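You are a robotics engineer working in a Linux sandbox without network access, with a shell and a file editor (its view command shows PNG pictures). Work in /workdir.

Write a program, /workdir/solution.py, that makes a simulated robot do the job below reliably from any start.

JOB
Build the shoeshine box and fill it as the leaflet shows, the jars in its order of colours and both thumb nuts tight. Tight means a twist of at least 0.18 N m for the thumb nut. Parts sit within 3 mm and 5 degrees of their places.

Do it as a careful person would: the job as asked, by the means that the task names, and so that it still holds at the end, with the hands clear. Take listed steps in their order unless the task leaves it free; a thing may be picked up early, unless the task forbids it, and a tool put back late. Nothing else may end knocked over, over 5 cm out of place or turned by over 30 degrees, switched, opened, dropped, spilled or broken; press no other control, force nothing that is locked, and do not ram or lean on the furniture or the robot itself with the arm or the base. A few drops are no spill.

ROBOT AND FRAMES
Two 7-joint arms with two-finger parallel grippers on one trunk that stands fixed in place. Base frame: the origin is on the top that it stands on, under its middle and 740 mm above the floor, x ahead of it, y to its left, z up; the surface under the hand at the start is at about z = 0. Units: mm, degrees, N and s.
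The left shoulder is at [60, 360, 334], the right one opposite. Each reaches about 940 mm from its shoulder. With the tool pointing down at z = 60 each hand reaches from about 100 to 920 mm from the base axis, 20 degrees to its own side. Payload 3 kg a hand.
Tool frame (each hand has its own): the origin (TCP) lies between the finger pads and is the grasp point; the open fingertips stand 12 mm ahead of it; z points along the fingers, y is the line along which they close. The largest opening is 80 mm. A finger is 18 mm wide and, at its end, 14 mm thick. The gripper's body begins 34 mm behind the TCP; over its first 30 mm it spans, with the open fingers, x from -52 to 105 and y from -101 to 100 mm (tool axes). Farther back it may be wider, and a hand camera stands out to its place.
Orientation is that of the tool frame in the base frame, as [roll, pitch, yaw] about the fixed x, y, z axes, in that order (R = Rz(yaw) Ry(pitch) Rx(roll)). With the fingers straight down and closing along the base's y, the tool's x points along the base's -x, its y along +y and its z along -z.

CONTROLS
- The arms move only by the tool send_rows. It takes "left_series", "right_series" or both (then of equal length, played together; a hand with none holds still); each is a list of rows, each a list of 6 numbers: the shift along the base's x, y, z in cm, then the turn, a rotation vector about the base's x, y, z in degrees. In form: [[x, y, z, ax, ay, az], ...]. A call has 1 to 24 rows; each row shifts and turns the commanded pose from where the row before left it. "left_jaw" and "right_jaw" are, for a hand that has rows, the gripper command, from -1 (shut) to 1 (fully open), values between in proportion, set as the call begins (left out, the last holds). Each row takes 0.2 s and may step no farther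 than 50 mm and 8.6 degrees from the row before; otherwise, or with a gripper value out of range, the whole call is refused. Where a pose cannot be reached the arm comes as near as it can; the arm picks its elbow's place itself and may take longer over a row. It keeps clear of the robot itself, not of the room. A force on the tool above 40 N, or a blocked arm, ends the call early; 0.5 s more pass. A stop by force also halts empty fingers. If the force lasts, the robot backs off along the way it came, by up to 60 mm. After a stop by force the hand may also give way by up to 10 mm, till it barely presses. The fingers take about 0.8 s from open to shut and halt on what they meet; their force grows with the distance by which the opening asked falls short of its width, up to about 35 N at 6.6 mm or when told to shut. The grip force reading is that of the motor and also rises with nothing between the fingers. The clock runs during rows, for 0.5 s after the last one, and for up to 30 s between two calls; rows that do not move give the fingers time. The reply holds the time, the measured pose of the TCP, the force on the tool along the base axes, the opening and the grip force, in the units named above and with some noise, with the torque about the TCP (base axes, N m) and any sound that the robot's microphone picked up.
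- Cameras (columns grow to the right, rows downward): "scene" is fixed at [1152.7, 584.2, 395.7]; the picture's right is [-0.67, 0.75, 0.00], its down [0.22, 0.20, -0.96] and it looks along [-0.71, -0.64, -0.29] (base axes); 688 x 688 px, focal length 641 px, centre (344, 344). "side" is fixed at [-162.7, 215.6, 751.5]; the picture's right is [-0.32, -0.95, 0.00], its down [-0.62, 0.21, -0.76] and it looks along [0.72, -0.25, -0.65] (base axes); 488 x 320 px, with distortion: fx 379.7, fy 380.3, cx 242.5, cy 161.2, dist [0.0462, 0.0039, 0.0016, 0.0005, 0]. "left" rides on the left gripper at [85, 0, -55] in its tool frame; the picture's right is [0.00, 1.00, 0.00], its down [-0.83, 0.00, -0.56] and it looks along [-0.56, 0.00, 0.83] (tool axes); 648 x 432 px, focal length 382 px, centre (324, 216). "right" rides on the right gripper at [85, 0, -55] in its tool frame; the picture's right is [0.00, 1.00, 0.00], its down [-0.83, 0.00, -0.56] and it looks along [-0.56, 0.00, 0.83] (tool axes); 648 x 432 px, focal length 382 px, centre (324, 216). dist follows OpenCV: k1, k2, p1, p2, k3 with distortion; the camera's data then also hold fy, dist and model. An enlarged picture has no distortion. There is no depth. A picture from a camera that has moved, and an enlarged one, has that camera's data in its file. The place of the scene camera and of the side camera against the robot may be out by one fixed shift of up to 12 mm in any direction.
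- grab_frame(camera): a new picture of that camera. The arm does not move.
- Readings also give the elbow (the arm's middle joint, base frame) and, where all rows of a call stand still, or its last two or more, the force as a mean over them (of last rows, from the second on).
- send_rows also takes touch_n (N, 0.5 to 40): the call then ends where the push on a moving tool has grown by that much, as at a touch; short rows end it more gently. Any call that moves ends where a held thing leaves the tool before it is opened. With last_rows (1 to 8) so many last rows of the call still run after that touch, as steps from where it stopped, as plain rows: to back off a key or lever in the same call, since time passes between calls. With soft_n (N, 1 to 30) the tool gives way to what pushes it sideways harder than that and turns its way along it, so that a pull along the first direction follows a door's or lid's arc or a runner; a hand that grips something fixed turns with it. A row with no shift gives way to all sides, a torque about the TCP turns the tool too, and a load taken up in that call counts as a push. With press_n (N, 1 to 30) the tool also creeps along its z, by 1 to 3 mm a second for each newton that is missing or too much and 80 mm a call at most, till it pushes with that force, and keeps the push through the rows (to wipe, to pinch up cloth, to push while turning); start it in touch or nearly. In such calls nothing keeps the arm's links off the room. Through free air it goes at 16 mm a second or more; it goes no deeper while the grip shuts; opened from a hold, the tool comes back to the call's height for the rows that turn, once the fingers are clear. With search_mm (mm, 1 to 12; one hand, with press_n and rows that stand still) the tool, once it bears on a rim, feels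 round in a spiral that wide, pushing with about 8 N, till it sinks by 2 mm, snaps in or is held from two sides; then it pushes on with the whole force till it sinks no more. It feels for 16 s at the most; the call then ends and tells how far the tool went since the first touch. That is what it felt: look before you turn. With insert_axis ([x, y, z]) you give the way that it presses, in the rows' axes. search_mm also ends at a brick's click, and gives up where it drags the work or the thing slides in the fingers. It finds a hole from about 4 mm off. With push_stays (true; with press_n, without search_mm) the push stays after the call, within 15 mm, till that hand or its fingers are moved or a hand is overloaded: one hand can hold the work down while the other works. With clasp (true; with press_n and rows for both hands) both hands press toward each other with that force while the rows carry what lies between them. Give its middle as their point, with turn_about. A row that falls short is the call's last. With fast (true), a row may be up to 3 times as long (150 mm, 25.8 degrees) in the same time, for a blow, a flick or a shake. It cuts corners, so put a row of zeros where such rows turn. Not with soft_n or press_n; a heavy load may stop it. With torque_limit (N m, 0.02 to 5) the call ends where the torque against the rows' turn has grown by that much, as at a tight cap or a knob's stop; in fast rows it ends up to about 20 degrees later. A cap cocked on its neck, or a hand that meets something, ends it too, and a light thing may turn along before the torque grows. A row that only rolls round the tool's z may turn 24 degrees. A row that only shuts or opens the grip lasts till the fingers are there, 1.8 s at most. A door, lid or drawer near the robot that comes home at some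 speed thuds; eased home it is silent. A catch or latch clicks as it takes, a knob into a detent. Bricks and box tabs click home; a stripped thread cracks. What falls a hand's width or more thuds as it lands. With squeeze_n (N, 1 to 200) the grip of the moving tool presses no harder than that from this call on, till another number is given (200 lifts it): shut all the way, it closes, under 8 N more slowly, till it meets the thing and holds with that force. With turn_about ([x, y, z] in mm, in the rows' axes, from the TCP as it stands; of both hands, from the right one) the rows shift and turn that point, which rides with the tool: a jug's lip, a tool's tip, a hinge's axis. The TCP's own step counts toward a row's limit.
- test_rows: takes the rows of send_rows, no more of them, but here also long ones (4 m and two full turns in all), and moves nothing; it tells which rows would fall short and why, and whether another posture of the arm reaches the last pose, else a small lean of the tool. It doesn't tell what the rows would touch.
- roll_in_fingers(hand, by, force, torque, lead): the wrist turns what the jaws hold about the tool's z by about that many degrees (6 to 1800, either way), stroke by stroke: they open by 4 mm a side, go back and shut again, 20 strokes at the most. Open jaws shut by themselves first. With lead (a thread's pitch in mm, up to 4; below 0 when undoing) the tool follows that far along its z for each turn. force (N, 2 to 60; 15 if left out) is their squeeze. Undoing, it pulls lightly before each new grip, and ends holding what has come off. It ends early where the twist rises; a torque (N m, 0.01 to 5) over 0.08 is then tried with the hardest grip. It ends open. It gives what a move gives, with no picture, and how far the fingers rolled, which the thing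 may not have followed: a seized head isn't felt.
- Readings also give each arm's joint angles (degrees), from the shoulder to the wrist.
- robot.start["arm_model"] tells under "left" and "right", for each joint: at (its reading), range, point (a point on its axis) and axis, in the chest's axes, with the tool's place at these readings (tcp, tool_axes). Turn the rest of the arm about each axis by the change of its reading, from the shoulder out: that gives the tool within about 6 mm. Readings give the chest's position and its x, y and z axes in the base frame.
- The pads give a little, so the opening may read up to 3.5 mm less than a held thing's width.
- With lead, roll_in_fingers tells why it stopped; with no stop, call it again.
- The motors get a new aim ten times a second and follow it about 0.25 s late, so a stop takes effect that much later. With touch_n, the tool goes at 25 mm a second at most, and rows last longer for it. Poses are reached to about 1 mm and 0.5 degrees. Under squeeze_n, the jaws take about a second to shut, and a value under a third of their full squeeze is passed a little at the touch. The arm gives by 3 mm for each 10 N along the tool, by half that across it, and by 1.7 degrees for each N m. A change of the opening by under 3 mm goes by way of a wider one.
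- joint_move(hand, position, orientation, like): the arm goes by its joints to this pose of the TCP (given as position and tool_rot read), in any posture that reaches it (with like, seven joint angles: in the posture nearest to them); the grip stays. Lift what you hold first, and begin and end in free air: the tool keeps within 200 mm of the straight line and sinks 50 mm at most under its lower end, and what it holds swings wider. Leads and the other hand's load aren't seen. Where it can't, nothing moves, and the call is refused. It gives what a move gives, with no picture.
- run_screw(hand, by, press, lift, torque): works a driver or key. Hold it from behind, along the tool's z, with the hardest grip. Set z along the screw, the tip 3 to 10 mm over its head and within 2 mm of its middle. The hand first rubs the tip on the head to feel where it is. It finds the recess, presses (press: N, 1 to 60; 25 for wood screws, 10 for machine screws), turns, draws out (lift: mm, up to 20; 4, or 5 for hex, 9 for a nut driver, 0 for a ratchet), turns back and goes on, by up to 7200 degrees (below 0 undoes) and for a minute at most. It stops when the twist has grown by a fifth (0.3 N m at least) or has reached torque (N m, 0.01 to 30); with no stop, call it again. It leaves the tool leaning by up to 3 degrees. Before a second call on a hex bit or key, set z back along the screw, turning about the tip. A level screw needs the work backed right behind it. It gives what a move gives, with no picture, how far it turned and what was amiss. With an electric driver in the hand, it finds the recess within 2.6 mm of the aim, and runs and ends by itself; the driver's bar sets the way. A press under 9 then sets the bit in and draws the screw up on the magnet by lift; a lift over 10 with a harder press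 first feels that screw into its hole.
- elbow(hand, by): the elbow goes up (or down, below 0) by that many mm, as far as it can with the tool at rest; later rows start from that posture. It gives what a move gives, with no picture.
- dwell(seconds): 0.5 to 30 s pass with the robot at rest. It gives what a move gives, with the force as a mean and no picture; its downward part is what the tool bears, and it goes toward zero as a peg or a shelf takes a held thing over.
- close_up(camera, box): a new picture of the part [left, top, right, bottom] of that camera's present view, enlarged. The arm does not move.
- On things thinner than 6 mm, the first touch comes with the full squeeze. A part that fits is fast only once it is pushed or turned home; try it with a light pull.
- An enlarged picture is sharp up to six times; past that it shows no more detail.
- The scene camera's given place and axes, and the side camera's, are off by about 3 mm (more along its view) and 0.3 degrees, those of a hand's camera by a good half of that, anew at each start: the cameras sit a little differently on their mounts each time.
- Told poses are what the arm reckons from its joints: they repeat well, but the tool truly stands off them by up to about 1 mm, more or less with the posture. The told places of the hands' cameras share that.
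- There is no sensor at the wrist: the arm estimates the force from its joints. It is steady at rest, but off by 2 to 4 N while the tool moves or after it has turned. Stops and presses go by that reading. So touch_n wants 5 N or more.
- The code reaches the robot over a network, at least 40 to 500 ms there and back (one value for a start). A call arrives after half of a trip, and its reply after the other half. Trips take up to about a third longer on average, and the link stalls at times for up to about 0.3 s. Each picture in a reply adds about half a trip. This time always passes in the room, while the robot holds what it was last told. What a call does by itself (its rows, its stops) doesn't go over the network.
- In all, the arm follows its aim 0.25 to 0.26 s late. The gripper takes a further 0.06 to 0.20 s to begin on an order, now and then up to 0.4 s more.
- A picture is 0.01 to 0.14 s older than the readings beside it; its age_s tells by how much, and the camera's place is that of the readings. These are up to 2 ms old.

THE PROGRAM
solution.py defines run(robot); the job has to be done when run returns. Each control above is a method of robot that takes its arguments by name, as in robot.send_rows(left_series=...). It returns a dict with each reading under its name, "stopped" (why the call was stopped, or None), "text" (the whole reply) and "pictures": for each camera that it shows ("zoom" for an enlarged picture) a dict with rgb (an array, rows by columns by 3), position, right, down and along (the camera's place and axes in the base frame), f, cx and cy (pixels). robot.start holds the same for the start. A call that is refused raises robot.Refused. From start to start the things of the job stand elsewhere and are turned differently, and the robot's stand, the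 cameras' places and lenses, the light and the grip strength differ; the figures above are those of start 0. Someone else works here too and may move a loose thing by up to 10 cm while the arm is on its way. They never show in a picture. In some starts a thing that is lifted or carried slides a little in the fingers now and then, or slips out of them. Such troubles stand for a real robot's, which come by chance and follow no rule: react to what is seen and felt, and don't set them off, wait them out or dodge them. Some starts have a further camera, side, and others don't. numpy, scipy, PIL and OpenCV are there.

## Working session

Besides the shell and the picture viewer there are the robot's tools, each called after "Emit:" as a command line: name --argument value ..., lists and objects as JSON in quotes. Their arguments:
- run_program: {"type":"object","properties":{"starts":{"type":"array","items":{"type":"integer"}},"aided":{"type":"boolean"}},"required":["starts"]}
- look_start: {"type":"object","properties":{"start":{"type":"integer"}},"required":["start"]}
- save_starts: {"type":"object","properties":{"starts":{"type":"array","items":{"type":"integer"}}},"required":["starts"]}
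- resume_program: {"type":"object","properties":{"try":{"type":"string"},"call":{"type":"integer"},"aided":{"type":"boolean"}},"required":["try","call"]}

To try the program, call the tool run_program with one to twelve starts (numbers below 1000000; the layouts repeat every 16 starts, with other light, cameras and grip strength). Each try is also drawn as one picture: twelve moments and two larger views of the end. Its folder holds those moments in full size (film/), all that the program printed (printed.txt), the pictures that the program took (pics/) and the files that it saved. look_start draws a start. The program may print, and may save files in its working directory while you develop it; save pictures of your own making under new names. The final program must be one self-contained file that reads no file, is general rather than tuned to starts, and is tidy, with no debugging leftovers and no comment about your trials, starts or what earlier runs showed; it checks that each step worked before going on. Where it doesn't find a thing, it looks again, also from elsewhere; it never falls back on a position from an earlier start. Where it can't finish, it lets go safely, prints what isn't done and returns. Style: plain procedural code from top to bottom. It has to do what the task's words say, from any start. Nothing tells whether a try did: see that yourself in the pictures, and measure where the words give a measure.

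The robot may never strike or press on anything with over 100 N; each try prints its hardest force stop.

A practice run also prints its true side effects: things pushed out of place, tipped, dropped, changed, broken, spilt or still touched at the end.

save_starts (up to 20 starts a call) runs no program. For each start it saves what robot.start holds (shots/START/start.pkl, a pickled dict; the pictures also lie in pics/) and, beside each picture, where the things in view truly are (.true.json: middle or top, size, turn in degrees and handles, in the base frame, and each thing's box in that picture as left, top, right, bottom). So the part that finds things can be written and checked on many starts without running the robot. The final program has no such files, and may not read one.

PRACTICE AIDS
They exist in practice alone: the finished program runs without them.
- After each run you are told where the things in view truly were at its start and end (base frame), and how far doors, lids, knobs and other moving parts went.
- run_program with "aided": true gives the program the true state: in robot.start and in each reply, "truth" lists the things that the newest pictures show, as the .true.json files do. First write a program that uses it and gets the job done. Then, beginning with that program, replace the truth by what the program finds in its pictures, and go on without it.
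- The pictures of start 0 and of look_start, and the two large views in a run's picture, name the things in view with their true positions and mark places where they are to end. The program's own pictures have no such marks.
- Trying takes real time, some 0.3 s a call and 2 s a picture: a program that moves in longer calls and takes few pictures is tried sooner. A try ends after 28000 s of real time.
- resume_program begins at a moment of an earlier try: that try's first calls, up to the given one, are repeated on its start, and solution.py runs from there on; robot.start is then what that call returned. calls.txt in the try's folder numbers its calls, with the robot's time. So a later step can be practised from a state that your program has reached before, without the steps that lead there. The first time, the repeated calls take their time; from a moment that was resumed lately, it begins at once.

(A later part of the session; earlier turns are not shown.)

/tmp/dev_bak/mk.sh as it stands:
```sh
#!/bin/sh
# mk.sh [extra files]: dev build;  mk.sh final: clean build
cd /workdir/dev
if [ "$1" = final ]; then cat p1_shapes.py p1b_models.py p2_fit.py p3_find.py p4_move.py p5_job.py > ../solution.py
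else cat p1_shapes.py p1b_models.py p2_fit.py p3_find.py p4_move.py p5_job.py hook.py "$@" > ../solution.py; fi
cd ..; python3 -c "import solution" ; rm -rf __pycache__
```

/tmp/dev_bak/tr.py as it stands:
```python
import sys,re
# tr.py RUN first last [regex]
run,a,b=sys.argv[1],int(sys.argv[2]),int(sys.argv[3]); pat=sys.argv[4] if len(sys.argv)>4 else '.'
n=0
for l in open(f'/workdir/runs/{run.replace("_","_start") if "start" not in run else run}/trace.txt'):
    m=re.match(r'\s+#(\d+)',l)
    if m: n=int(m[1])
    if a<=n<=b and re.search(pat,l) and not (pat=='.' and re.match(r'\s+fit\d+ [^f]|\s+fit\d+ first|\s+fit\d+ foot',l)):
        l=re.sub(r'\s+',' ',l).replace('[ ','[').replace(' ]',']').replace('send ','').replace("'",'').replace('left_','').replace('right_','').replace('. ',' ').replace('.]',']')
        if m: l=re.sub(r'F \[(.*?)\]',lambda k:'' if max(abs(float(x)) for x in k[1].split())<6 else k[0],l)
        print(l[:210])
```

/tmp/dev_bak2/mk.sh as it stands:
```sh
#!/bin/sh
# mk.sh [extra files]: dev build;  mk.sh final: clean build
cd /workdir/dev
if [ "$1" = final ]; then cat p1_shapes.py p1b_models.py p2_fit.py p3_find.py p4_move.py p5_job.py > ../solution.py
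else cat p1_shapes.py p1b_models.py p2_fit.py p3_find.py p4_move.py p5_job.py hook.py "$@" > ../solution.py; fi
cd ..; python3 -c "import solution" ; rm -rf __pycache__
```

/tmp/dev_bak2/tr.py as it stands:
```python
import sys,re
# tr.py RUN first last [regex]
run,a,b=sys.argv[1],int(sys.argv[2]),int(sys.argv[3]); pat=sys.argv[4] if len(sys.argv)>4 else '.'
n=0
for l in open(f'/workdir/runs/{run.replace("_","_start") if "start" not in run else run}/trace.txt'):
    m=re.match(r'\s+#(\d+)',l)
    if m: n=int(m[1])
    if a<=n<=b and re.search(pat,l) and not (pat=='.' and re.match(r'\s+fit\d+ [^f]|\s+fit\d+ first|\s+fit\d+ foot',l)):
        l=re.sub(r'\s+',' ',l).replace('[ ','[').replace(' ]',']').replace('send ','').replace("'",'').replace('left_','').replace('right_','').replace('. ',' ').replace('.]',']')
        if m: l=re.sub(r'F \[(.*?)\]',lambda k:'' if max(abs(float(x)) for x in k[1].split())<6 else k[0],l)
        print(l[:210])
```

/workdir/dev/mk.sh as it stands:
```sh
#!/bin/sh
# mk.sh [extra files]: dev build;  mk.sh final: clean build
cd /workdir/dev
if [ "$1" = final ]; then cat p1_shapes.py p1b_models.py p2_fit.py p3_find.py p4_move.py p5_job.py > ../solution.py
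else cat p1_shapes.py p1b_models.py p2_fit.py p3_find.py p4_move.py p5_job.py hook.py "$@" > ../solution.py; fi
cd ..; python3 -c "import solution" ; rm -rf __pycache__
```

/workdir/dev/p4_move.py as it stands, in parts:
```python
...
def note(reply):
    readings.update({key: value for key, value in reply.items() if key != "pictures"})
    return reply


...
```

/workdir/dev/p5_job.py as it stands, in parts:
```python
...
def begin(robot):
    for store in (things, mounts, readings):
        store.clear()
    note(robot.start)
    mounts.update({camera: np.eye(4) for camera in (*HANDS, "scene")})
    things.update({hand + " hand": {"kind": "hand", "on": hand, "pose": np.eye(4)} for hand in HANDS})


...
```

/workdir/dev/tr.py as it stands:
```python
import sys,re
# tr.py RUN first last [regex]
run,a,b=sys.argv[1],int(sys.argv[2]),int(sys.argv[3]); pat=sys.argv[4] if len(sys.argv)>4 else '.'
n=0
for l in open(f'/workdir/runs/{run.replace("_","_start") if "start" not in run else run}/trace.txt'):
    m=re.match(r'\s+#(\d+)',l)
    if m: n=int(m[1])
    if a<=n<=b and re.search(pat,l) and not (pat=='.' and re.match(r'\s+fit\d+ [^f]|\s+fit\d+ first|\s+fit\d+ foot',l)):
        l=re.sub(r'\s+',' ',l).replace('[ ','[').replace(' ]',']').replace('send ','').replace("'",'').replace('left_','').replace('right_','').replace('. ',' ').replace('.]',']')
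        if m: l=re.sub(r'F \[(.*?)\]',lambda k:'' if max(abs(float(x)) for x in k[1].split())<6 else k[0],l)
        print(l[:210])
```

Emit:
run_program --starts '[43,44,45,46,47,48]'

```text
start 43: the program ran to its end; ended at 1338 s after 500 calls; force stops 0; side effects: none; picture: runs/017_start43/film.png
truly, at the start (base frame, mm): shine box frame middle [482.0, -84.0, 81.0], turned 89.0 degrees; side panel middle [500.0, -403.0, 34.0], turned 90.0 degrees; end panel middle [412.0, -403.0, 70.0], turned 90.0 degrees; dauber middle [377.0, 272.0, 61.0], turned -90.0 degrees; side panel middle [456.0, -403.0, 34.0], turned 90.0 degrees; end panel middle [368.0, -403.0, 70.0], turned 90.0 degrees; dauber middle [378.0, 327.0, 61.0], turned -90.0 degrees; jar holder middle [629.0, 215.0, 17.0], turned 90.0 degrees; brush holder middle [543.0, 216.0, 17.0], turned 90.0 degrees; black shoe cream jar middle [460.0, 216.0, 33.0], turned -90.0 degrees; red shoe cream jar middle [461.0, 301.0, 33.0], turned -90.0 degrees; blue shoe cream jar middle [459.0, 131.0, 33.0], turned -90.0 degrees; buffing brush middle [377.0, 157.0, 29.0], turned 90.0 degrees; top bar middle [560.0, -403.0, 23.0], turned 90.0 degrees; footrest middle [637.0, -448.0, 28.0], turned 90.0 degrees; thumb nut middle [637.0, -341.0, 16.0], turned -90.0 degrees
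truly, at the end (base frame, mm): shine box frame middle [483.0, -84.0, 81.0], turned 89.0 degrees; side panel middle [558.0, -86.0, 39.0], turned 89.0 degrees; end panel middle [486.0, 45.0, 75.0], turned -1.0 degrees; dauber middle [450.0, 2.0, 66.0], turned -137.0 degrees; side panel middle [408.0, -83.0, 39.0], turned 89.0 degrees; end panel middle [481.0, -213.0, 75.0], turned -1.0 degrees; dauber middle [446.0, -169.0, 66.0], turned 164.0 degrees; jar holder middle [519.0, -86.0, 22.0], turned 89.0 degrees; brush holder middle [448.0, -83.0, 22.0], turned 89.0 degrees; black shoe cream jar middle [517.0, -154.0, 38.0], turned -105.0 degrees; red shoe cream jar middle [520.0, -86.0, 38.0], turned -31.0 degrees; blue shoe cream jar middle [522.0, -18.0, 38.0], turned -62.0 degrees; buffing brush middle [448.0, -84.0, 34.0], turned 88.0 degrees; top bar middle [483.0, -85.0, 142.0], turned 89.0 degrees; footrest middle [483.0, -84.0, 153.0], turned 89.0 degrees; thumb nut middle [481.0, -196.0, 155.0], turned -143.0 degrees
last: ['footrest'] #97 slid brush holder; #399 sway top; #490 sway foo

start 44: the program ran to its end; ended at 1299 s after 525 calls; force stops 0; side effects: none; picture: runs/017_start44/film.png
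truly, at the start (base frame, mm): shine box frame middle [500.0, -93.0, 81.0], turned 90.0 degrees; side panel middle [500.0, -403.0, 34.0], turned 90.0 degrees; end panel middle [412.0, -403.0, 70.0], turned 90.0 degrees; dauber middle [384.0, 263.0, 61.0], turned -86.0 degrees; side panel middle [456.0, -403.0, 34.0], turned 90.0 degrees; end panel middle [368.0, -403.0, 70.0], turned 90.0 degrees; dauber middle [380.0, 318.0, 61.0], turned -86.0 degrees; jar holder middle [639.0, 226.0, 17.0], turned 94.0 degrees; brush holder middle [553.0, 220.0, 17.0], turned 94.0 degrees; black shoe cream jar middle [470.0, 214.0, 33.0], turned -86.0 degrees; red shoe cream jar middle [464.0, 299.0, 33.0], turned -86.0 degrees; blue shoe cream jar middle [477.0, 129.0, 33.0], turned -86.0 degrees; buffing brush middle [392.0, 148.0, 29.0], turned 94.0 degrees; top bar middle [560.0, -403.0, 23.0], turned 90.0 degrees; footrest middle [637.0, -448.0, 28.0], turned 90.0 degrees; thumb nut middle [637.0, -341.0, 16.0], turned -90.0 degrees
truly, at the end (base frame, mm): shine box frame middle [503.0, -91.0, 81.0], turned 89.0 degrees; side panel middle [578.0, -92.0, 39.0], turned 90.0 degrees; end panel middle [504.0, 38.0, 75.0], turned -1.0 degrees; dauber middle [466.0, -175.0, 66.0], turned 167.0 degrees; side panel middle [428.0, -90.0, 39.0], turned 89.0 degrees; end panel middle [502.0, -220.0, 75.0], turned -1.0 degrees; dauber middle [468.0, -5.0, 66.0], turned -133.0 degrees; jar holder middle [538.0, -91.0, 22.0], turned 89.0 degrees; brush holder middle [467.0, -90.0, 22.0], turned 89.0 degrees; black shoe cream jar middle [537.0, -159.0, 38.0], turned -97.0 degrees; red shoe cream jar middle [539.0, -91.0, 38.0], turned -38.0 degrees; blue shoe cream jar middle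 [538.0, -23.0, 38.0], turned -69.0 degrees; buffing brush middle [467.0, -90.0, 34.0], turned 89.0 degrees; top bar middle [503.0, -90.0, 142.0], turned 90.0 degrees; footrest middle [503.0, -91.0, 153.0], turned 89.0 degrees; thumb nut middle [501.0, -203.0, 155.0], turned -116.0 degrees
last: ['footrest'] #78 sway jar; #87 sway jar; #127 sway bru; #313 sway end; #486 sway sec

start 45: the program ran to its end; ended at 1232 s after 509 calls; force stops 0; side effects: none; picture: runs/017_start45/film.png
truly, at the start (base frame, mm): shine box frame middle [500.0, -93.0, 81.0], turned 90.0 degrees; side panel middle [500.0, -403.0, 34.0], turned 90.0 degrees; end panel middle [412.0, -403.0, 70.0], turned 90.0 degrees; dauber middle [388.0, 277.0, 61.0], turned -94.0 degrees; side panel middle [456.0, -403.0, 34.0], turned 90.0 degrees; end panel middle [368.0, -403.0, 70.0], turned 90.0 degrees; dauber middle [391.0, 331.0, 61.0], turned -94.0 degrees; jar holder middle [636.0, 206.0, 17.0], turned 86.0 degrees; brush holder middle [550.0, 212.0, 17.0], turned 86.0 degrees; black shoe cream jar middle [467.0, 217.0, 33.0], turned -94.0 degrees; red shoe cream jar middle [473.0, 301.0, 33.0], turned -94.0 degrees; blue shoe cream jar middle [462.0, 132.0, 33.0], turned -94.0 degrees; buffing brush middle [381.0, 162.0, 29.0], turned 87.0 degrees; top bar middle [560.0, -403.0, 23.0], turned 90.0 degrees; footrest middle [637.0, -448.0, 28.0], turned 90.0 degrees; thumb nut middle [637.0, -341.0, 16.0], turned -90.0 degrees
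truly, at the end (base frame, mm): shine box frame middle [500.0, -93.0, 81.0], turned 90.0 degrees; side panel middle [575.0, -93.0, 39.0], turned 90.0 degrees; end panel middle [500.0, 36.0, 75.0], turned 0.0 degrees; dauber middle [465.0, -9.0, 66.0], turned -137.0 degrees; side panel middle [425.0, -93.0, 39.0], turned 90.0 degrees; end panel middle [500.0, -222.0, 75.0], turned 0.0 degrees; dauber middle [464.0, -178.0, 66.0], turned 162.0 degrees; jar holder middle [536.0, -94.0, 22.0], turned 90.0 degrees; brush holder middle [464.0, -94.0, 22.0], turned 90.0 degrees; black shoe cream jar middle [535.0, -162.0, 38.0], turned -105.0 degrees; red shoe cream jar middle [536.0, -93.0, 38.0], turned -33.0 degrees; blue shoe cream jar middle [535.0, -25.0, 38.0], turned -94.0 degrees; buffing brush middle [464.0, -92.0, 34.0], turned 89.0 degrees; top bar middle [500.0, -92.0, 142.0], turned 90.0 degrees; footrest middle [500.0, -93.0, 153.0], turned 90.0 degrees; thumb nut middle [500.0, -205.0, 156.0], turned -73.0 degrees
last: ['footrest'] #65 LOST; #65 put(jar holder); #75 locate(jar holder); #417 sway top

start 46: the program ran to its end; ended at 1448 s after 504 calls; force stops 0; side effects: none; picture: runs/017_start46/film.png
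truly, at the start (base frame, mm): shine box frame middle [485.0, -92.0, 81.0], turned 91.0 degrees; side panel middle [500.0, -403.0, 34.0], turned 90.0 degrees; end panel middle [412.0, -403.0, 70.0], turned 90.0 degrees; dauber middle [388.0, 267.0, 61.0], turned -87.0 degrees; side panel middle [456.0, -403.0, 34.0], turned 90.0 degrees; end panel middle [368.0, -403.0, 70.0], turned 90.0 degrees; dauber middle [385.0, 322.0, 61.0], turned -87.0 degrees; jar holder middle [642.0, 223.0, 17.0], turned 93.0 degrees; brush holder middle [556.0, 219.0, 17.0], turned 93.0 degrees; black shoe cream jar middle [473.0, 215.0, 33.0], turned -87.0 degrees; red shoe cream jar middle [469.0, 300.0, 33.0], turned -87.0 degrees; blue shoe cream jar middle [477.0, 131.0, 33.0], turned -87.0 degrees; buffing brush middle [393.0, 152.0, 29.0], turned 93.0 degrees; top bar middle [560.0, -403.0, 23.0], turned 90.0 degrees; footrest middle [637.0, -448.0, 28.0], turned 90.0 degrees; thumb nut middle [637.0, -341.0, 16.0], turned -90.0 degrees
truly, at the end (base frame, mm): shine box frame middle [484.0, -89.0, 81.0], turned 91.0 degrees; side panel middle [559.0, -88.0, 39.0], turned 91.0 degrees; end panel middle [483.0, 40.0, 75.0], turned 1.0 degrees; dauber middle [448.0, -5.0, 66.0], turned -133.0 degrees; side panel middle [409.0, -90.0, 39.0], turned 91.0 degrees; end panel middle [485.0, -218.0, 75.0], turned 0.0 degrees; dauber middle [449.0, -174.0, 66.0], turned 166.0 degrees; jar holder middle [520.0, -88.0, 22.0], turned 90.0 degrees; brush holder middle [449.0, -89.0, 22.0], turned 91.0 degrees; black shoe cream jar middle [520.0, -156.0, 38.0], turned -99.0 degrees; red shoe cream jar middle [521.0, -88.0, 38.0], turned -27.0 degrees; blue shoe cream jar middle [520.0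, -21.0, 38.0], turned -68.0 degrees; buffing brush middle [450.0, -89.0, 34.0], turned 90.0 degrees; top bar middle [484.0, -90.0, 142.0], turned 90.0 degrees; footrest middle [484.0, -89.0, 153.0], turned 90.0 degrees; thumb nut middle [485.0, -201.0, 155.0], turned -142.0 degrees
last: ['footrest'] #72 slid jar holder; #217 slid first dauber; #280 sway end; #372 sits(second side panel)[-3.3 0.2 0.8 0.3 0.2 0.2]; #421 slid first nut; #486 sway foo; #494 sway foo

start 47: the program ran to its end; ended at 1453 s after 476 calls; force stops 0; side effects: none; picture: runs/017_start47/film.png
truly, at the start (base frame, mm): shine box frame middle [488.0, -86.0, 81.0], turned 89.0 degrees; side panel middle [500.0, -403.0, 34.0], turned 90.0 degrees; end panel middle [412.0, -403.0, 70.0], turned 90.0 degrees; dauber middle [385.0, 272.0, 61.0], turned -90.0 degrees; side panel middle [456.0, -403.0, 34.0], turned 90.0 degrees; end panel middle [368.0, -403.0, 70.0], turned 90.0 degrees; dauber middle [385.0, 327.0, 61.0], turned -90.0 degrees; jar holder middle [637.0, 217.0, 17.0], turned 90.0 degrees; brush holder middle [551.0, 217.0, 17.0], turned 90.0 degrees; black shoe cream jar middle [468.0, 217.0, 33.0], turned -90.0 degrees; red shoe cream jar middle [468.0, 302.0, 33.0], turned -90.0 degrees; blue shoe cream jar middle [468.0, 132.0, 33.0], turned -90.0 degrees; buffing brush middle [385.0, 157.0, 29.0], turned 90.0 degrees; top bar middle [560.0, -403.0, 23.0], turned 90.0 degrees; footrest middle [637.0, -448.0, 28.0], turned 90.0 degrees; thumb nut middle [637.0, -341.0, 16.0], turned -90.0 degrees
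truly, at the end (base frame, mm): shine box frame middle [488.0, -87.0, 81.0], turned 89.0 degrees; side panel middle [563.0, -89.0, 39.0], turned 89.0 degrees; end panel middle [491.0, 42.0, 75.0], turned -1.0 degrees; dauber middle [454.0, -2.0, 66.0], turned -135.0 degrees; side panel middle [413.0, -86.0, 39.0], turned 89.0 degrees; end panel middle [485.0, -216.0, 75.0], turned -1.0 degrees; dauber middle [449.0, -171.0, 66.0], turned 163.0 degrees; jar holder middle [524.0, -88.0, 22.0], turned 89.0 degrees; brush holder middle [451.0, -86.0, 22.0], turned 89.0 degrees; black shoe cream jar middle [523.0, -156.0, 38.0], turned -105.0 degrees; red shoe cream jar middle [525.0, -88.0, 38.0], turned -28.0 degrees; blue shoe cream jar middle [525.0, -20.0, 38.0], turned -58.0 degrees; buffing brush middle [452.0, -86.0, 34.0], turned 89.0 degrees; top bar middle [488.0, -87.0, 142.0], turned 89.0 degrees; footrest middle [488.0, -87.0, 153.0], turned 89.0 degrees; thumb nut middle [485.0, -198.0, 155.0], turned -113.0 degrees
last: ['footrest']

start 48: the program ran to its end; ended at 1366 s after 585 calls; force stops 0; side effects: none; picture: runs/017_start48/film.png
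truly, at the start (base frame, mm): shine box frame middle [500.0, -93.0, 81.0], turned 90.0 degrees; side panel middle [500.0, -403.0, 34.0], turned 90.0 degrees; end panel middle [412.0, -403.0, 70.0], turned 90.0 degrees; dauber middle [369.0, 276.0, 61.0], turned -91.0 degrees; side panel middle [456.0, -403.0, 34.0], turned 90.0 degrees; end panel middle [368.0, -403.0, 70.0], turned 90.0 degrees; dauber middle [370.0, 331.0, 61.0], turned -91.0 degrees; jar holder middle [621.0, 218.0, 17.0], turned 89.0 degrees; brush holder middle [535.0, 219.0, 17.0], turned 89.0 degrees; black shoe cream jar middle [452.0, 220.0, 33.0], turned -91.0 degrees; red shoe cream jar middle [453.0, 305.0, 33.0], turned -91.0 degrees; blue shoe cream jar middle [450.0, 135.0, 33.0], turned -91.0 degrees; buffing brush middle [368.0, 161.0, 29.0], turned 89.0 degrees; top bar middle [560.0, -403.0, 23.0], turned 90.0 degrees; footrest middle [637.0, -448.0, 28.0], turned 90.0 degrees; thumb nut middle [637.0, -341.0, 16.0], turned -90.0 degrees
truly, at the end (base frame, mm): shine box frame middle [501.0, -93.0, 81.0], turned 89.0 degrees; side panel middle [576.0, -93.0, 39.0], turned 89.0 degrees; end panel middle [503.0, 35.0, 75.0], turned -1.0 degrees; dauber middle [465.0, -177.0, 66.0], turned 164.0 degrees; side panel middle [426.0, -91.0, 39.0], turned 89.0 degrees; end panel middle [500.0, -222.0, 75.0], turned -1.0 degrees; dauber middle [467.0, -7.0, 66.0], turned -136.0 degrees; jar holder middle [537.0, -94.0, 22.0], turned 89.0 degrees; brush holder middle [466.0, -92.0, 22.0], turned 89.0 degrees; black shoe cream jar middle [536.0, -162.0, 38.0], turned -102.0 degrees; red shoe cream jar middle [537.0, -93.0, 38.0], turned -30.0 degrees; blue shoe cream jar middle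 [538.0, -26.0, 38.0], turned -88.0 degrees; buffing brush middle [467.0, -91.0, 34.0], turned 89.0 degrees; top bar middle [502.0, -92.0, 142.0], turned 89.0 degrees; footrest middle [502.0, -92.0, 153.0], turned 89.0 degrees; thumb nut middle [503.0, 19.0, 155.0], turned -136.0 degrees
last: ['footrest'] #74 slid jar holder; brush grip9; #190 LOST; #190 put(brush); #198 locate(brush); brush grip16; #221 sway bru; #306 sway end; #344 sway end; #379 sway sid; #388 sway sid; #392 slid first side panel; #398 sway sid; #434 sway sid; #445 sway sid; #454 sway sid; #486 sway top; #506 slid first nut; #546 slid second nut; #556 sits(second nut)[ -1.4 2.1 -21.7 -1.1 5.3 0.7]
```

```bash
cd /workdir/dev; for s in 43 45; do python3 tr.py 017_$s 400 600 'roll|tighten|sits\(.*nut'; done; python3 tr.py 017_48 540 572 | cut -c1-170; cat ../runs/017_start45/printed.txt | head; ls ../runs/017_start45
```

```text
 #427 916s roll r0 {by: 1800, lead: 1.25, torque: 0.27} [487.5 27.8 165.9] [179.8 -0.1 82.7] F [7.4 -2 0.8] w 39.8 E-165 fingers rolled: 1070.0 strokes: 7 
 #428 982s roll r0 {by: 1800, lead: 1.25, torque: 0.27} [486.4 27.6 164.9] [-179.8 -1.1 82.2] F [8 -1 -0.8] w 40.8 E-165 fingers rolled: 900.0 strokes: 6 
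 #429 1021s roll r0 {by: 1800, lead: 1.25, torque: 0.27} [485.9 27.7 164.5] [179.7 -0.1 174]  w 40.7 E-223 fingers rolled: 262.0 strokes: 4 stopped: the twist at the wrist rose to the torque asked for 
 > tighten(right)=True 
 > sits(first nut)=True[0.2 -0 0 0.2 -0 -0.2] 
 #456 1139s roll r0 {by: 1800, lead: 1.25, torque: 0.27} [481.6 -196.6 163.3] [-179.7 -0.2 102.1] F [8.6 -0.8 0.2] w 40.9 E-329 fingers rolled: 1050.0 strokes: 7 
 #457 1204s roll r0 {by: 1800, lead: 1.25, torque: 0.27} [481 -195.4 161] [179.8 0.5 100.4] F [7 -1.2 -1.3] w 40.9 E-329 fingers rolled: 900.0 strokes: 6 
 #458 1241s roll r0 {by: 1800, lead: 1.25, torque: 0.27} [481.3 -195.5 160.1] [-180 -0.1 -97.9]  w 40.8 E-329 fingers rolled: 198.0 strokes: 4 stopped: the twist at the wrist rose to the torque asked for 
 > tighten(right)=True 
 > sits(second nut)=True[0.3 0 -0.1 0.2 0.3 0.7] 
 #444 867s roll r0 {by: 1800, lead: 1.25, torque: 0.27} [501.8 18.8 164.9] [-179.7 0.5 83.6]  w 40.9 E-170 fingers rolled: 1070.0 strokes: 7 
 #445 932s roll r0 {by: 1800, lead: 1.25, torque: 0.27} [500.9 19.2 161.4] [-179 0.3 82.9] F [2.2 -6.3 -5.3] w 40.9 E-169 fingers rolled: 900.0 strokes: 6 
 #446 981s roll r0 {by: 1800, lead: 1.25, torque: 0.27} [500.5 18.8 160.5] [-179.9 -1.1 174.8]  w 40.6 E-216 fingers rolled: 441.0 strokes: 5 stopped: the twist at the wrist rose to the torque asked for 
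 > tighten(right)=True 
 > sits(first nut)=True[0.3 0.4 -0.1 0.1 0.1 -0.7] 
 #475 1095s roll r0 {by: 1800, lead: 1.25, torque: 0.27} [500.2 -204.7 163.7] [-179.6 0.7 105.4]  w 39.9 E-327 fingers rolled: 1050.0 strokes: 7 
 #476 1165s roll r0 {by: 1800, lead: 1.25, torque: 0.27} [499.4 -205.1 160.5] [-179.8 -0.1 -175.8]  w 40.6 E-329 fingers rolled: 692.0 strokes: 7 stopped: the twist at the wrist rose to the torque asked for 
 > tighten(right)=True 
 > sits(second nut)=True[0.9 0.5 0.8 0.1 0.2 -0.4] 
 #540 1117s r2 [501.4 -206.3 182.3] [-179.7 -0.4 -105.7]  w 25.9 E-333 
 fit351 frame d[-0.1 -0 -0 -0 0 0] s0.25 [0.68] 
 fit352 frame d[0.2 -0.6 -0.3 -0.1 0.1 -0] s0.13 [0.62, 0.68] 
 best353 second nut on right L=0.69 d[0.6 0.1 0.4 -0 -0.3 0.2] at [502 -206 167] lean 0 
 > measure(right,second nut)=0.69 
 #543 1121s r1 [502.1 -205.1 178.6] [-179.6 0.1 -105.2]  w 25.9 E-332 
 #544 1123s r7 {touch_n: 10} [501.4 -205.9 168.5] [-179.7 0 -105.2]  w 25.9 E-332 
 fit355 frame d[-0 -0 -0 -0 -0 0] s0.25 [0.69] 
 fit356 frame d[-0.1 0.4 -0.1 -0.1 0.1 -0] s0.12 [0.66, 0.68] 
 best357 second nut on right L=0.79 d[-1.3 -1.3 -29.1 -1.5 5.5 -0] at [501 -204 124] lean 6 
 > measure(right,second nut)=0.7 
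 > put(right,second nut)=True 
 #547 1188s roll r0 {by: 1800, lead: 1.25, torque: 0.27} [501.5 -205.6 164.9] [179.9 0.4 104.1]  w 41.4 E-329 fingers rolled: 1050.0 strokes: 7 
 #548 1250s roll r0 {by: 1800, lead: 1.25, torque: 0.27} [501.6 -205.5 161] [-179.7 0.8 104]  w 41.4 E-328 fingers rolled: 900.0 strokes: 6 
 #549 1296s roll r0 {by: 1800, lead: 1.25, torque: 0.27} [500 -205.2 160.2] [180 -0.5 -91.3]  w 41.8 E-330 fingers rolled: 195.0 strokes: 6 stopped: the twist at the wris
 #550 1298s r5 [500 -205 191.2] [180 -0.5 -91.3]  w 41.8 E-333 
 #551 1303s r24 [500.1 -205.1 190.3] [180 -0.5 -105.6]  w 41.8 E-333 
 > tighten(right)=True 
 #552 1304s r2 {jaw: 0.04} [500.1 -205.1 190.3] [180 -0.5 -105.5]  w 41.8 E-333 
 #553 1306s r6 [499.9 -205 236] [180 -0.5 -105.5]  w 41.8 E-337 
 #554 1308s r5 [456.7 -192.8 235.3] [180 -0.5 -105.5]  w 41.8 E-338 
 fit359 frame d[-0.2 0.8 -0 -0 0 -0.4] s0.25 [0.68] 
 fit360 frame d[0.6 0.3 -0.3 -0 0 -0.1] s0.14 [0.48, 0.68] 
 best361 second nut on frame L=0.77 d[-0.6 3.2 1.6 0.1 -0 0.4] at [503 -205 126] lean 5 
 > measure(right,second nut)=0.78 
 > sits(second nut)=False[-1.4 2.1 -21.7 -1.1 5.3 0.7] 
 #557 1311s r6 [543.8 -217 235.6] [179.9 -0.5 -105.5]  w 41.8 E-336 
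 fit363 frame d[0 -0 -0 -0 0 0] s0.25 [0.68] 
 fit364 frame d[-0.1 -0.3 -0.2 -0 0 0] s0.13 [0.53, 0.68] 
 best365 second nut on frame L=0.63 d[0.1 -2.5 21.6 0.9 -5.3 -0.9] at [500 -206 147] lean 0 
 > measure(right,second nut)=0.63 
 > sits(second nut)=True[0.8 0.1 -0.1 -0.3 0.1 -0.3] 
== footrest after call 559 
 > plan right grip 1 in 0.0s 
 #560 1316s r9 {jaw: 0.3} [596.7 -466.7 235.6] [-180 0 -89.9]  w 51.7 E-382 
 #562 1317s r2 [636.2 -466.1 235.2] [179.8 0 -90]  w 51.7 E-385 
 #563 1319s r6 [636.2 -466.9 84.1] [-180 0 -90]  w 51.7 E-398 
 best367 footrest on None L=0.83 d[-0 -0.2 -0.2 -0 0.2 -0] at [637 -449 12] lean 0 
 #565 1323s r15 {touch_n: 10} [636.6 -466.4 38.8] [-179.6 -0.3 -90]  w 51.7 E-402 
 best368 footrest on None L=0.74 d[-0.3 0.2 0.1 0 0.1 0.1] at [637 -449 12] lean 0 
 #567 1326s r2 {jaw: -1.0} [637 -466.7 38.8] [-179.6 -0.3 -90]  w 36.6 E-402 
 #568 1327s r6 [637.3 -466.1 68.9] [-179.6 -0.4 -90]  w 36.6 E-399 
 > take(right,footrest)=True 
 #569 1332s r18 [502.1 -111.1 209.2] [179.9 -0.2 -90.8]  w 36.6 E-315 
 fit369 frame d[-0.1 0 0 -0 0 -0] s0.25 [0.69] 
 fit370 frame d[0.6 -0.4 -0.7 -0.1 0 -0] s0.15 [0.35, 0.69] 
 best371 footrest on right L=0.77 d[-0.2 0.1 -0.3 0.3 0.3 -0.1] at [502 -93 182] lean 1 
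 > measure(right,footrest)=0.77 
 #572 1339s r6 [502.2 -109.8 180.3] [-179.7 0.4 -90.8]  w 36.6 E-312 
 fit373 frame d[0 0 0 0 0 0] s0.25 [0.7] 
 fit374 frame d[0.2 0.1 -0.9 -0.1 0 -0] s0.13 [0.0, 0.7] 
 best375 footrest on right L=0.75 d[0 -0 -0.1 -0 0.1 0] at [502 -92 153] lean 0 
 > measure(right,footrest)=0.75 
last: ['footrest'] #65 LOST; #65 put(jar holder); #75 locate(jar holder); #417 sway top
calls.txt
film
film.png
log.pkl
pics
printed.txt
solution.py
trace.txt
```

View /workdir/runs/017_start48/film.png

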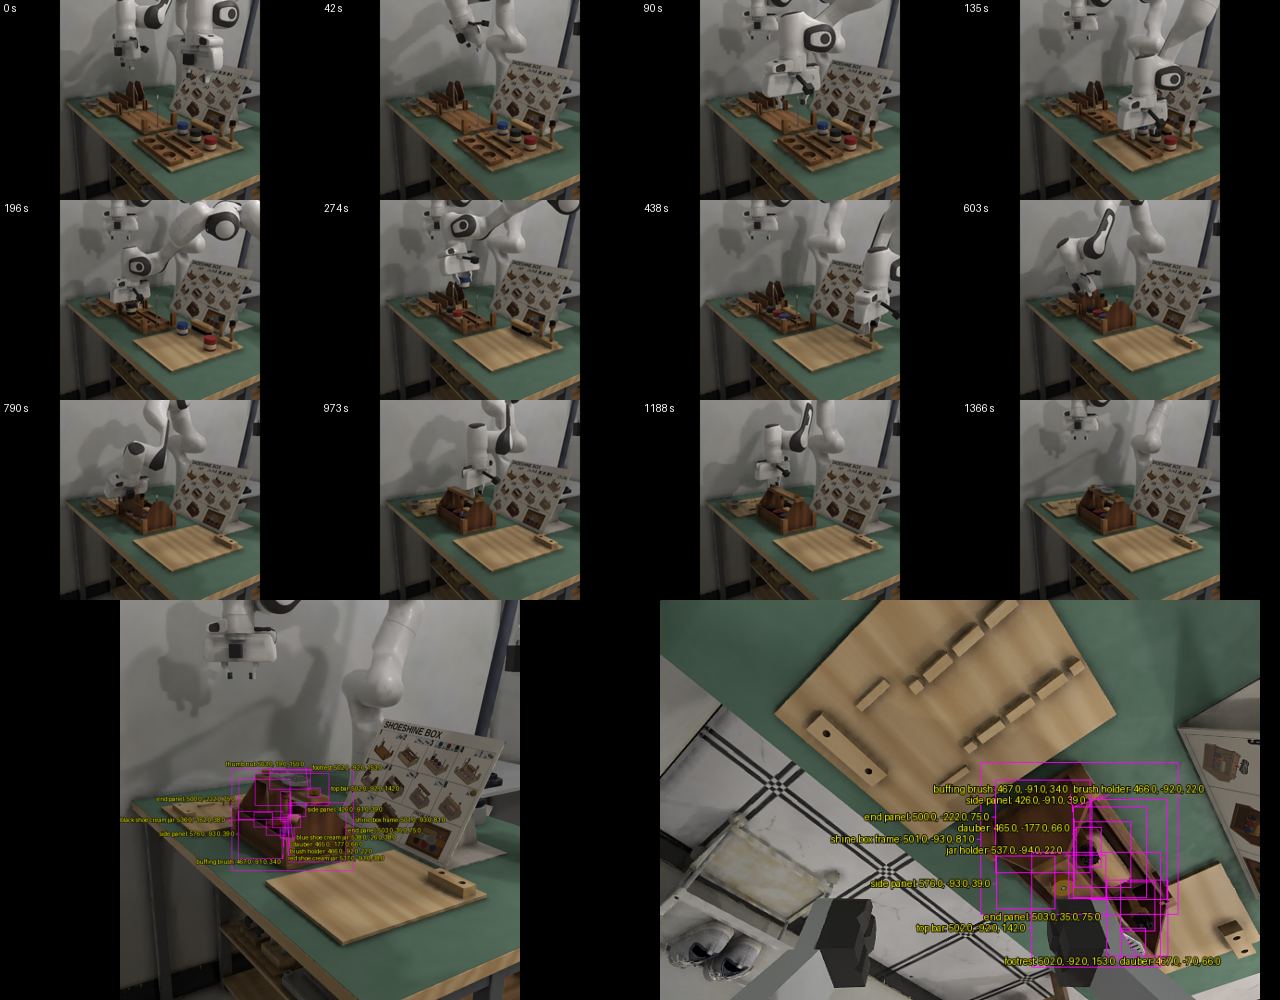

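```bash
cd /workdir/dev; for s in 43 44 45 46 47 48; do python3 tr.py 017_$s 400 600 'roll|sits\(.*nut' | sed 's/roll r0 {by: 1800, lead: 1.25, torque: 0.27}//; s/ stopped: the.*//; s/fingers rolled//'; done | cut -c1-130; cat > x1.py <<'EOF'
def experiment(robot):
    begin(robot)
    def tr():
        r=robot.grab_frame(camera='right')
        print([(t['name'],t['centre'],t.get('foot_top_z'),t['yaw']) for t in r['truth'] if 'nut' in t['name'] or 'bar' in t['name'] or 'end' in t['name'] or 'frame' in t['name']] if isinstance(r['truth'],list) else r['truth'])
    print(robot.start['text'])
    tr()
    for k in range(3):
        r=note(robot.roll_in_fingers(hand='right',by=900,lead=1.25,torque=0.27)); print(r['right_moment'])
        tr()
EOF
./mk.sh x1.py
```

```text
 #427 916s  [487.5 27.8 165.9] [179.8 -0.1 82.7] F [7.4 -2 0.8] w 39.8 E-165 : 1070.0 strokes: 7 
 #428 982s  [486.4 27.6 164.9] [-179.8 -1.1 82.2] F [8 -1 -0.8] w 40.8 E-165 : 900.0 strokes: 6 
 #429 1021s  [485.9 27.7 164.5] [179.7 -0.1 174]  w 40.7 E-223 : 262.0 strokes: 4
 > sits(first nut)=True[0.2 -0 0 0.2 -0 -0.2] 
 #456 1139s  [481.6 -196.6 163.3] [-179.7 -0.2 102.1] F [8.6 -0.8 0.2] w 40.9 E-329 : 1050.0 strokes: 7 
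 #457 1204s  [481 -195.4 161] [179.8 0.5 100.4] F [7 -1.2 -1.3] w 40.9 E-329 : 900.0 strokes: 6 
 #458 1241s  [481.3 -195.5 160.1] [-180 -0.1 -97.9]  w 40.8 E-329 : 198.0 strokes: 4
 > sits(second nut)=True[0.3 0 -0.1 0.2 0.3 0.7] 
 #452 831s  [504.3 20.8 164.1] [-179.1 0.7 83.3]  w 40.0 E-166 : 1070.0 strokes: 7 
 #453 894s  [503.7 21 160.6] [-178.9 0.2 82.6]  w 40.9 E-167 : 900.0 strokes: 6 
 #454 963s  [503.2 21.5 160.3] [-179 -0.7 83.6]  w 40.3 E-174 : 900.0 strokes: 6 
 #455 1013s  [502.7 21.5 160.5] [179.1 -0.8 -132.2]  w 40.9 E-228 : 390.0 strokes: 5
 > sits(first nut)=True[0.3 0 0.5 -0.1 0.4 0.4] 
 #491 1137s  [501.5 -202.7 165] [179.4 0.1 104]  w 40.9 E-328 : 1050.0 strokes: 7 
 #492 1200s  [501.1 -202 161.2] [180 0.1 103.8]  w 40.9 E-327 : 900.0 strokes: 6 
 #493 1236s  [500.3 -202.3 160.2] [-179.9 0.6 139.6]  w 40.6 E-328 : 320.0 strokes: 4
 > sits(second nut)=True[0.7 -0.2 0.1 -0.1 0.2 1.9] 
 #444 867s  [501.8 18.8 164.9] [-179.7 0.5 83.6]  w 40.9 E-170 : 1070.0 strokes: 7 
 #445 932s  [500.9 19.2 161.4] [-179 0.3 82.9] F [2.2 -6.3 -5.3] w 40.9 E-169 : 900.0 strokes: 6 
 #446 981s  [500.5 18.8 160.5] [-179.9 -1.1 174.8]  w 40.6 E-216 : 441.0 strokes: 5
 > sits(first nut)=True[0.3 0.4 -0.1 0.1 0.1 -0.7] 
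 #475 1095s  [500.2 -204.7 163.7] [-179.6 0.7 105.4]  w 39.9 E-327 : 1050.0 strokes: 7 
 #476 1165s  [499.4 -205.1 160.5] [-179.8 -0.1 -175.8]  w 40.6 E-329 : 692.0 strokes: 7
 > sits(second nut)=True[0.9 0.5 0.8 0.1 0.2 -0.4] 
 #422 869s  [483.2 20.5 165.2] [-179.9 -0.5 114.5] F [-7.1 1.2 0.4] w 40.9 E-245 : 1040.0 strokes: 7 
 #423 931s  [482.7 20 162.6] [179.5 -0.1 124.3] F [-6.5 1.1 -0.5] w 40.9 E-249 : 890.0 strokes: 6 
 #424 999s  [483 20.2 161.8] [-180 0.2 -113.5]  w 40.6 E-270 : 599.0 strokes: 7 
 #425 1059s  [482.7 23.6 162.9] [-179.9 0.2 116.7]  w 41.2 E-247 : 850.0 strokes: 6 
 #426 1109s  [483.5 23 163.1] [179.9 0.3 145.4]  w 40.9 E-252 : 507.0 strokes: 5
 > sits(first nut)=True[0.1 -0.2 0.7 0.4 0.3 -0.2] 
 #453 1224s  [486.6 -201 165.2] [-179.2 0.1 103.1] F [-6.3 -0.6 0.5] w 40.9 E-330 : 1050.0 strokes: 7 
 #454 1285s  [486.2 -200.5 162.9] [-179.8 0 102.7] F [-6.5 -1.5 1.3] w 40.9 E-330 : 900.0 strokes: 6 
 #455 1333s  [485.6 -201.8 162] [-179.9 -0.6 170.6]  w 40.6 E-330 : 472.0 strokes: 5
 > sits(second nut)=True[-0.1 -0.2 0.4 0.3 0.4 1] 
 #412 1006s  [491 26.4 165.5] [-179.8 -0.3 83.6]  w 40.9 E-170 : 1070.0 strokes: 7 
 #413 1070s  [490.2 25.8 163] [-179.6 -1.2 83]  w 40.9 E-172 : 900.0 strokes: 6 
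 #414 1134s  [490.2 26.5 162.1] [179.4 -0.1 174.8]  w 40.6 E-217 : 623.0 strokes: 6
 > sits(first nut)=True[-0 -0.2 -0.2 0.1 -0 -0.1] 
 #441 1258s  [487.2 -197.3 165] [-179.7 -0.2 104.1]  w 40.9 E-328 : 1050.0 strokes: 7 
 #442 1319s  [486.6 -197.8 161.6] [179.4 0.2 103.9]  w 40.9 E-329 : 900.0 strokes: 6 
 #443 1369s  [485.9 -197.9 161.8] [180 0.2 -158.3]  w 40.9 E-329 : 436.0 strokes: 5
 > sits(second nut)=True[-0.3 -0.5 0.1 0.2 0.1 1.3] 
 #518 973s  [503.5 18.2 168.7] [-179.4 0.5 114.5]  w 40.8 E-242 : 1040.0 strokes: 7 
 #519 1035s  [502.8 19 166.1] [-179.3 0.3 114.1]  w 40.8 E-244 : 900.0 strokes: 6 
 #520 1082s  [502.5 18 164.7] [179.9 -0.8 -123]  w 40.6 E-267 : 416.0 strokes: 5
 > sits(first nut)=True[0.6 0 -0.3 -0 0.2 -0.4] 
 #547 1188s  [501.5 -205.6 164.9] [179.9 0.4 104.1]  w 41.4 E-329 : 1050.0 strokes: 7 
 #548 1250s  [501.6 -205.5 161] [-179.7 0.8 104]  w 41.4 E-328 : 900.0 strokes: 6 
 #549 1296s  [500 -205.2 160.2] [180 -0.5 -91.3]  w 41.8 E-330 : 195.0 strokes: 6
 > sits(second nut)=False[-1.4 2.1 -21.7 -1.1 5.3 0.7] 
 > sits(second nut)=True[0.8 0.1 -0.1 -0.3 0.1 -0.3] 
```

Emit:
resume_program --try "017_start45" --call 476 --aided true

```text
start 45: the program ran to its end; ended at 1362 s after 7 calls; force stops 0; side effects: none; picture: runs/018_start45/film.png
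truly, at the start (base frame, mm): shine box frame middle [500.0, -93.0, 81.0], turned 90.0 degrees; side panel middle [500.0, -403.0, 34.0], turned 90.0 degrees; end panel middle [412.0, -403.0, 70.0], turned 90.0 degrees; dauber middle [388.0, 277.0, 61.0], turned -94.0 degrees; side panel middle [456.0, -403.0, 34.0], turned 90.0 degrees; end panel middle [368.0, -403.0, 70.0], turned 90.0 degrees; dauber middle [391.0, 331.0, 61.0], turned -94.0 degrees; jar holder middle [636.0, 206.0, 17.0], turned 86.0 degrees; brush holder middle [550.0, 212.0, 17.0], turned 86.0 degrees; black shoe cream jar middle [467.0, 217.0, 33.0], turned -94.0 degrees; red shoe cream jar middle [473.0, 301.0, 33.0], turned -94.0 degrees; blue shoe cream jar middle [462.0, 132.0, 33.0], turned -94.0 degrees; buffing brush middle [381.0, 162.0, 29.0], turned 87.0 degrees; top bar middle [560.0, -403.0, 23.0], turned 90.0 degrees; footrest middle [637.0, -448.0, 28.0], turned 90.0 degrees; thumb nut middle [637.0, -341.0, 16.0], turned -90.0 degrees
truly, at the end (base frame, mm): shine box frame middle [497.0, -97.0, 81.0], turned 88.0 degrees; side panel middle [572.0, -100.0, 39.0], turned 88.0 degrees; end panel middle [503.0, 32.0, 75.0], turned -2.0 degrees; dauber middle [465.0, -11.0, 66.0], turned -139.0 degrees; side panel middle [423.0, -95.0, 39.0], turned 88.0 degrees; end panel middle [492.0, -226.0, 75.0], turned -2.0 degrees; dauber middle [459.0, -181.0, 66.0], turned 160.0 degrees; jar holder middle [533.0, -98.0, 22.0], turned 88.0 degrees; brush holder middle [462.0, -96.0, 22.0], turned 88.0 degrees; black shoe cream jar middle [530.0, -166.0, 38.0], turned -107.0 degrees; red shoe cream jar middle [533.0, -98.0, 38.0], turned -35.0 degrees; blue shoe cream jar middle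 [535.0, -30.0, 38.0], turned -96.0 degrees; buffing brush middle [463.0, -95.0, 34.0], turned 88.0 degrees; top bar middle [498.0, -97.0, 142.0], turned 88.0 degrees; footrest middle [637.0, -448.0, 28.0], turned 90.0 degrees; thumb nut middle [493.0, -209.0, 155.0], turned -135.0 degrees
last: []
```

```bash
cd /workdir/dev; cat ../runs/018_start45/trace.txt | cut -c1-600
```

```text
time_s: 1164.7
left_position: [399.5, 479.4, 380.1]
left_tool_rot: [179.8, 0.1, 150.0]
left_ft_force: [-0.3, -1.5, -0.6]
left_mean force: [-0.31, -1.55, -0.42]
left_moment: [0.34, 0.1, 0.13]
left_gripper_width: 36.3
left_finger_force: 0.1
left_joint angles: [-25.8, -36.0, 5.6, 145.5, 3.4, 70.2, -52.5]
left_elbow: [-44.0, 301.1, 637.9]
right_position: [499.3, -205.4, 160.4]
right_tool_rot: [-179.8, -0.1, -175.8]
right_ft_force: [-0.4, -2.9, -0.4]
right_mean force: [-0.13, -2.91, -0.62]
right_moment: [0.41, 0.03, -0.23]
right_gripper_width: 40.6
right_finger_force: 0.3
right_joint angles: [12.2, 3.3, 7.2, 143.8, -1.0, 33.1, 16.0]
right_elbow: [155.1, -328.9, 645.0]
chest position: [-0.1, 0.0, 334.0]
chest axes: [[1.0, 0.0, 0.0], [0.0, 1.0, 0.0], [0.0, 0.0, 1.0]]
fingers rolled: 692.0
strokes: 7
stopped: the twist at the wrist rose to the torque asked for
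[('shine box frame', [500.0, -93.0, 81.0], [0.0, 162.0], 90.0), ('end panel', [500.0, 36.0, 75.0], [14.0, 136.0], 0.0), ('end panel', [500.0, -222.0, 75.0], [14.0, 136.0], 0.0), ('top bar', [500.0, -92.0, 142.0], [136.0, 148.0], 90.0), ('thumb nut', [500.0, -205.0, 156.0], [149.0, 163.0], -73.0)]
    #2 1226s roll r0 {'by': 900, 'lead': 1.25, 'torque': 0.27} [ 499.7 -205.9  160.4] [180.   -0.3 158.6] F [ 3.2 -2.7 -1.3] w 40.6 E-329 fingers rolled: 549.0 strokes: 7 stopped: the twist at the wrist rose to the torque asked for
[0.31, 0.35, -0.2]
[('shine box frame', [499.0, -94.0, 81.0], [0.0, 162.0], 90.0), ('end panel', [501.0, 36.0, 75.0], [14.0, 136.0], 0.0), ('end panel', [498.0, -223.0, 75.0], [14.0, 136.0], 0.0), ('top bar', [500.0, -93.0, 142.0], [136.0, 148.0], 89.0), ('thumb nut', [498.0, -206.0, 155.0], [148.0, 162.0], -124.0)]
    #4 1293s roll r0 {'by': 900, 'lead': 1.25, 'torque': 0.27} [ 497.4 -207.1  162.1] [-180.     0.1  158.4] F [ 1.4 -2.3 -2.1] w 41.2 E-330 fingers rolled: 900.0 strokes: 6
[0.34, 0.12, -0.23]
[('shine box frame', [499.0, -96.0, 81.0], [0.0, 162.0], 89.0), ('end panel', [502.0, 33.0, 75.0], [14.0, 136.0], -1.0), ('end panel', [495.0, -225.0, 75.0], [14.0, 136.0], -1.0), ('top bar', [499.0, -95.0, 142.0], [136.0, 148.0], 88.0), ('thumb nut', [496.0, -208.0, 155.0], [148.0, 162.0], -134.0)]
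    #6 1362s roll r0 {'by': 900, 'lead': 1.25, 'torque': 0.27} [ 493.8 -208.2  166.2] [-179.9    0.6  159. ] F [ 0.2 -1.9 -0.6] w 41.2 E-331 fingers rolled: 900.0 strokes: 6
[0.15, 0.05, -0.21]
[('shine box frame', [497.0, -97.0, 81.0], [0.0, 162.0], 88.0), ('end panel', [503.0, 32.0, 75.0], [14.0, 136.0], -2.0), ('end panel', [492.0, -226.0, 75.0], [14.0, 136.0], -2.0), ('top bar', [498.0, -97.0, 142.0], [136.0, 148.0], 88.0), ('thumb nut', [493.0, -209.0, 155.0], [148.0, 162.0], -135.0)]
```

```bash
cd /workdir/dev; cat > x1.py <<'EOF'
def experiment(robot):
    begin(robot); h='right'; R=robot.r
    R.grab_frame(camera='right')
    def step(a,tag='',n=1,**o):
        r=note(R.send_rows(right_series=[[0,0,0,0,0,a/n]]*n,**o)); m=r['right_moment'][2]; st=r['stopped']; snd=[l for l in r['text'].split('\n') if 'sound' in l or 'heard' in l]
        r=note(R.dwell(seconds=0.5))
        T={t['name']:t for t in r['truth']}
        print(tag,a,'yaw',r['right_tool_rot'][2],'M',m,r['right_moment'][2],'F',r['right_mean force'],'w',r['right_gripper_width'],'nut',T['thumb nut']['yaw'],T['thumb nut']['centre'][2],'fr',T['shine box frame']['yaw'],st or '',snd or '')
        return r['right_moment'][2]
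    for k in range(3): step(0)
    for a in (2,2,4,8,16): step(a,'back',2)
    step(80,'back',5)
    for a in (-2,-2,-4,-8): step(a,'fwd')
    step(0,'shut',2,right_jaw=-1)
    for k in range(3): step(-60,'run',4)
    step(0,'open',2,right_jaw=0); step(190,'back',9); step(-10,'fwd',2); step(0,'shut',2,right_jaw=-1)
    for k in range(2): step(-60,'run',4)
    step(0,'open',2,right_jaw=0); step(130,'back',9); b=step(-10,'fwd',2); step(0,'shut',2,right_jaw=-1)
    for k in range(45):
        m=step(-4,'turn')
        if abs(m-b)>0.55: break
    for k in range(3): step(0)
    step(0,'open',2,right_jaw=0); step(0)
EOF
./mk.sh x1.py
```

```text
(no output)
```

Emit:
resume_program --try "017_start45" --call 476 --aided true

```text
start 45: the program ran to its end; ended at 1338 s after 155 calls; force stops 0; side effects: none; picture: runs/019_start45/film.png
truly, at the start (base frame, mm): shine box frame middle [500.0, -93.0, 81.0], turned 90.0 degrees; side panel middle [500.0, -403.0, 34.0], turned 90.0 degrees; end panel middle [412.0, -403.0, 70.0], turned 90.0 degrees; dauber middle [388.0, 277.0, 61.0], turned -94.0 degrees; side panel middle [456.0, -403.0, 34.0], turned 90.0 degrees; end panel middle [368.0, -403.0, 70.0], turned 90.0 degrees; dauber middle [391.0, 331.0, 61.0], turned -94.0 degrees; jar holder middle [636.0, 206.0, 17.0], turned 86.0 degrees; brush holder middle [550.0, 212.0, 17.0], turned 86.0 degrees; black shoe cream jar middle [467.0, 217.0, 33.0], turned -94.0 degrees; red shoe cream jar middle [473.0, 301.0, 33.0], turned -94.0 degrees; blue shoe cream jar middle [462.0, 132.0, 33.0], turned -94.0 degrees; buffing brush middle [381.0, 162.0, 29.0], turned 87.0 degrees; top bar middle [560.0, -403.0, 23.0], turned 90.0 degrees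; footrest middle [637.0, -448.0, 28.0], turned 90.0 degrees; thumb nut middle [637.0, -341.0, 16.0], turned -90.0 degrees
truly, at the end (base frame, mm): shine box frame middle [502.0, -93.0, 81.0], turned 89.0 degrees; side panel middle [576.0, -95.0, 39.0], turned 89.0 degrees; end panel middle [505.0, 36.0, 75.0], turned -2.0 degrees; dauber middle [468.0, -8.0, 66.0], turned -139.0 degrees; side panel middle [427.0, -91.0, 39.0], turned 88.0 degrees; end panel middle [498.0, -222.0, 75.0], turned -1.0 degrees; dauber middle [463.0, -177.0, 66.0], turned 160.0 degrees; jar holder middle [537.0, -94.0, 22.0], turned 89.0 degrees; brush holder middle [466.0, -93.0, 22.0], turned 88.0 degrees; black shoe cream jar middle [535.0, -163.0, 38.0], turned -106.0 degrees; red shoe cream jar middle [537.0, -94.0, 38.0], turned -34.0 degrees; blue shoe cream jar middle [538.0, -26.0, 38.0], turned -96.0 degrees; buffing brush middle [466.0, -92.0, 34.0], turned 88.0 degrees; top bar middle [502.0, -93.0, 142.0], turned 88.0 degrees; footrest middle [637.0, -448.0, 28.0], turned 90.0 degrees; thumb nut middle [499.0, -205.0, 155.0], turned 178.0 degrees
last: []
```

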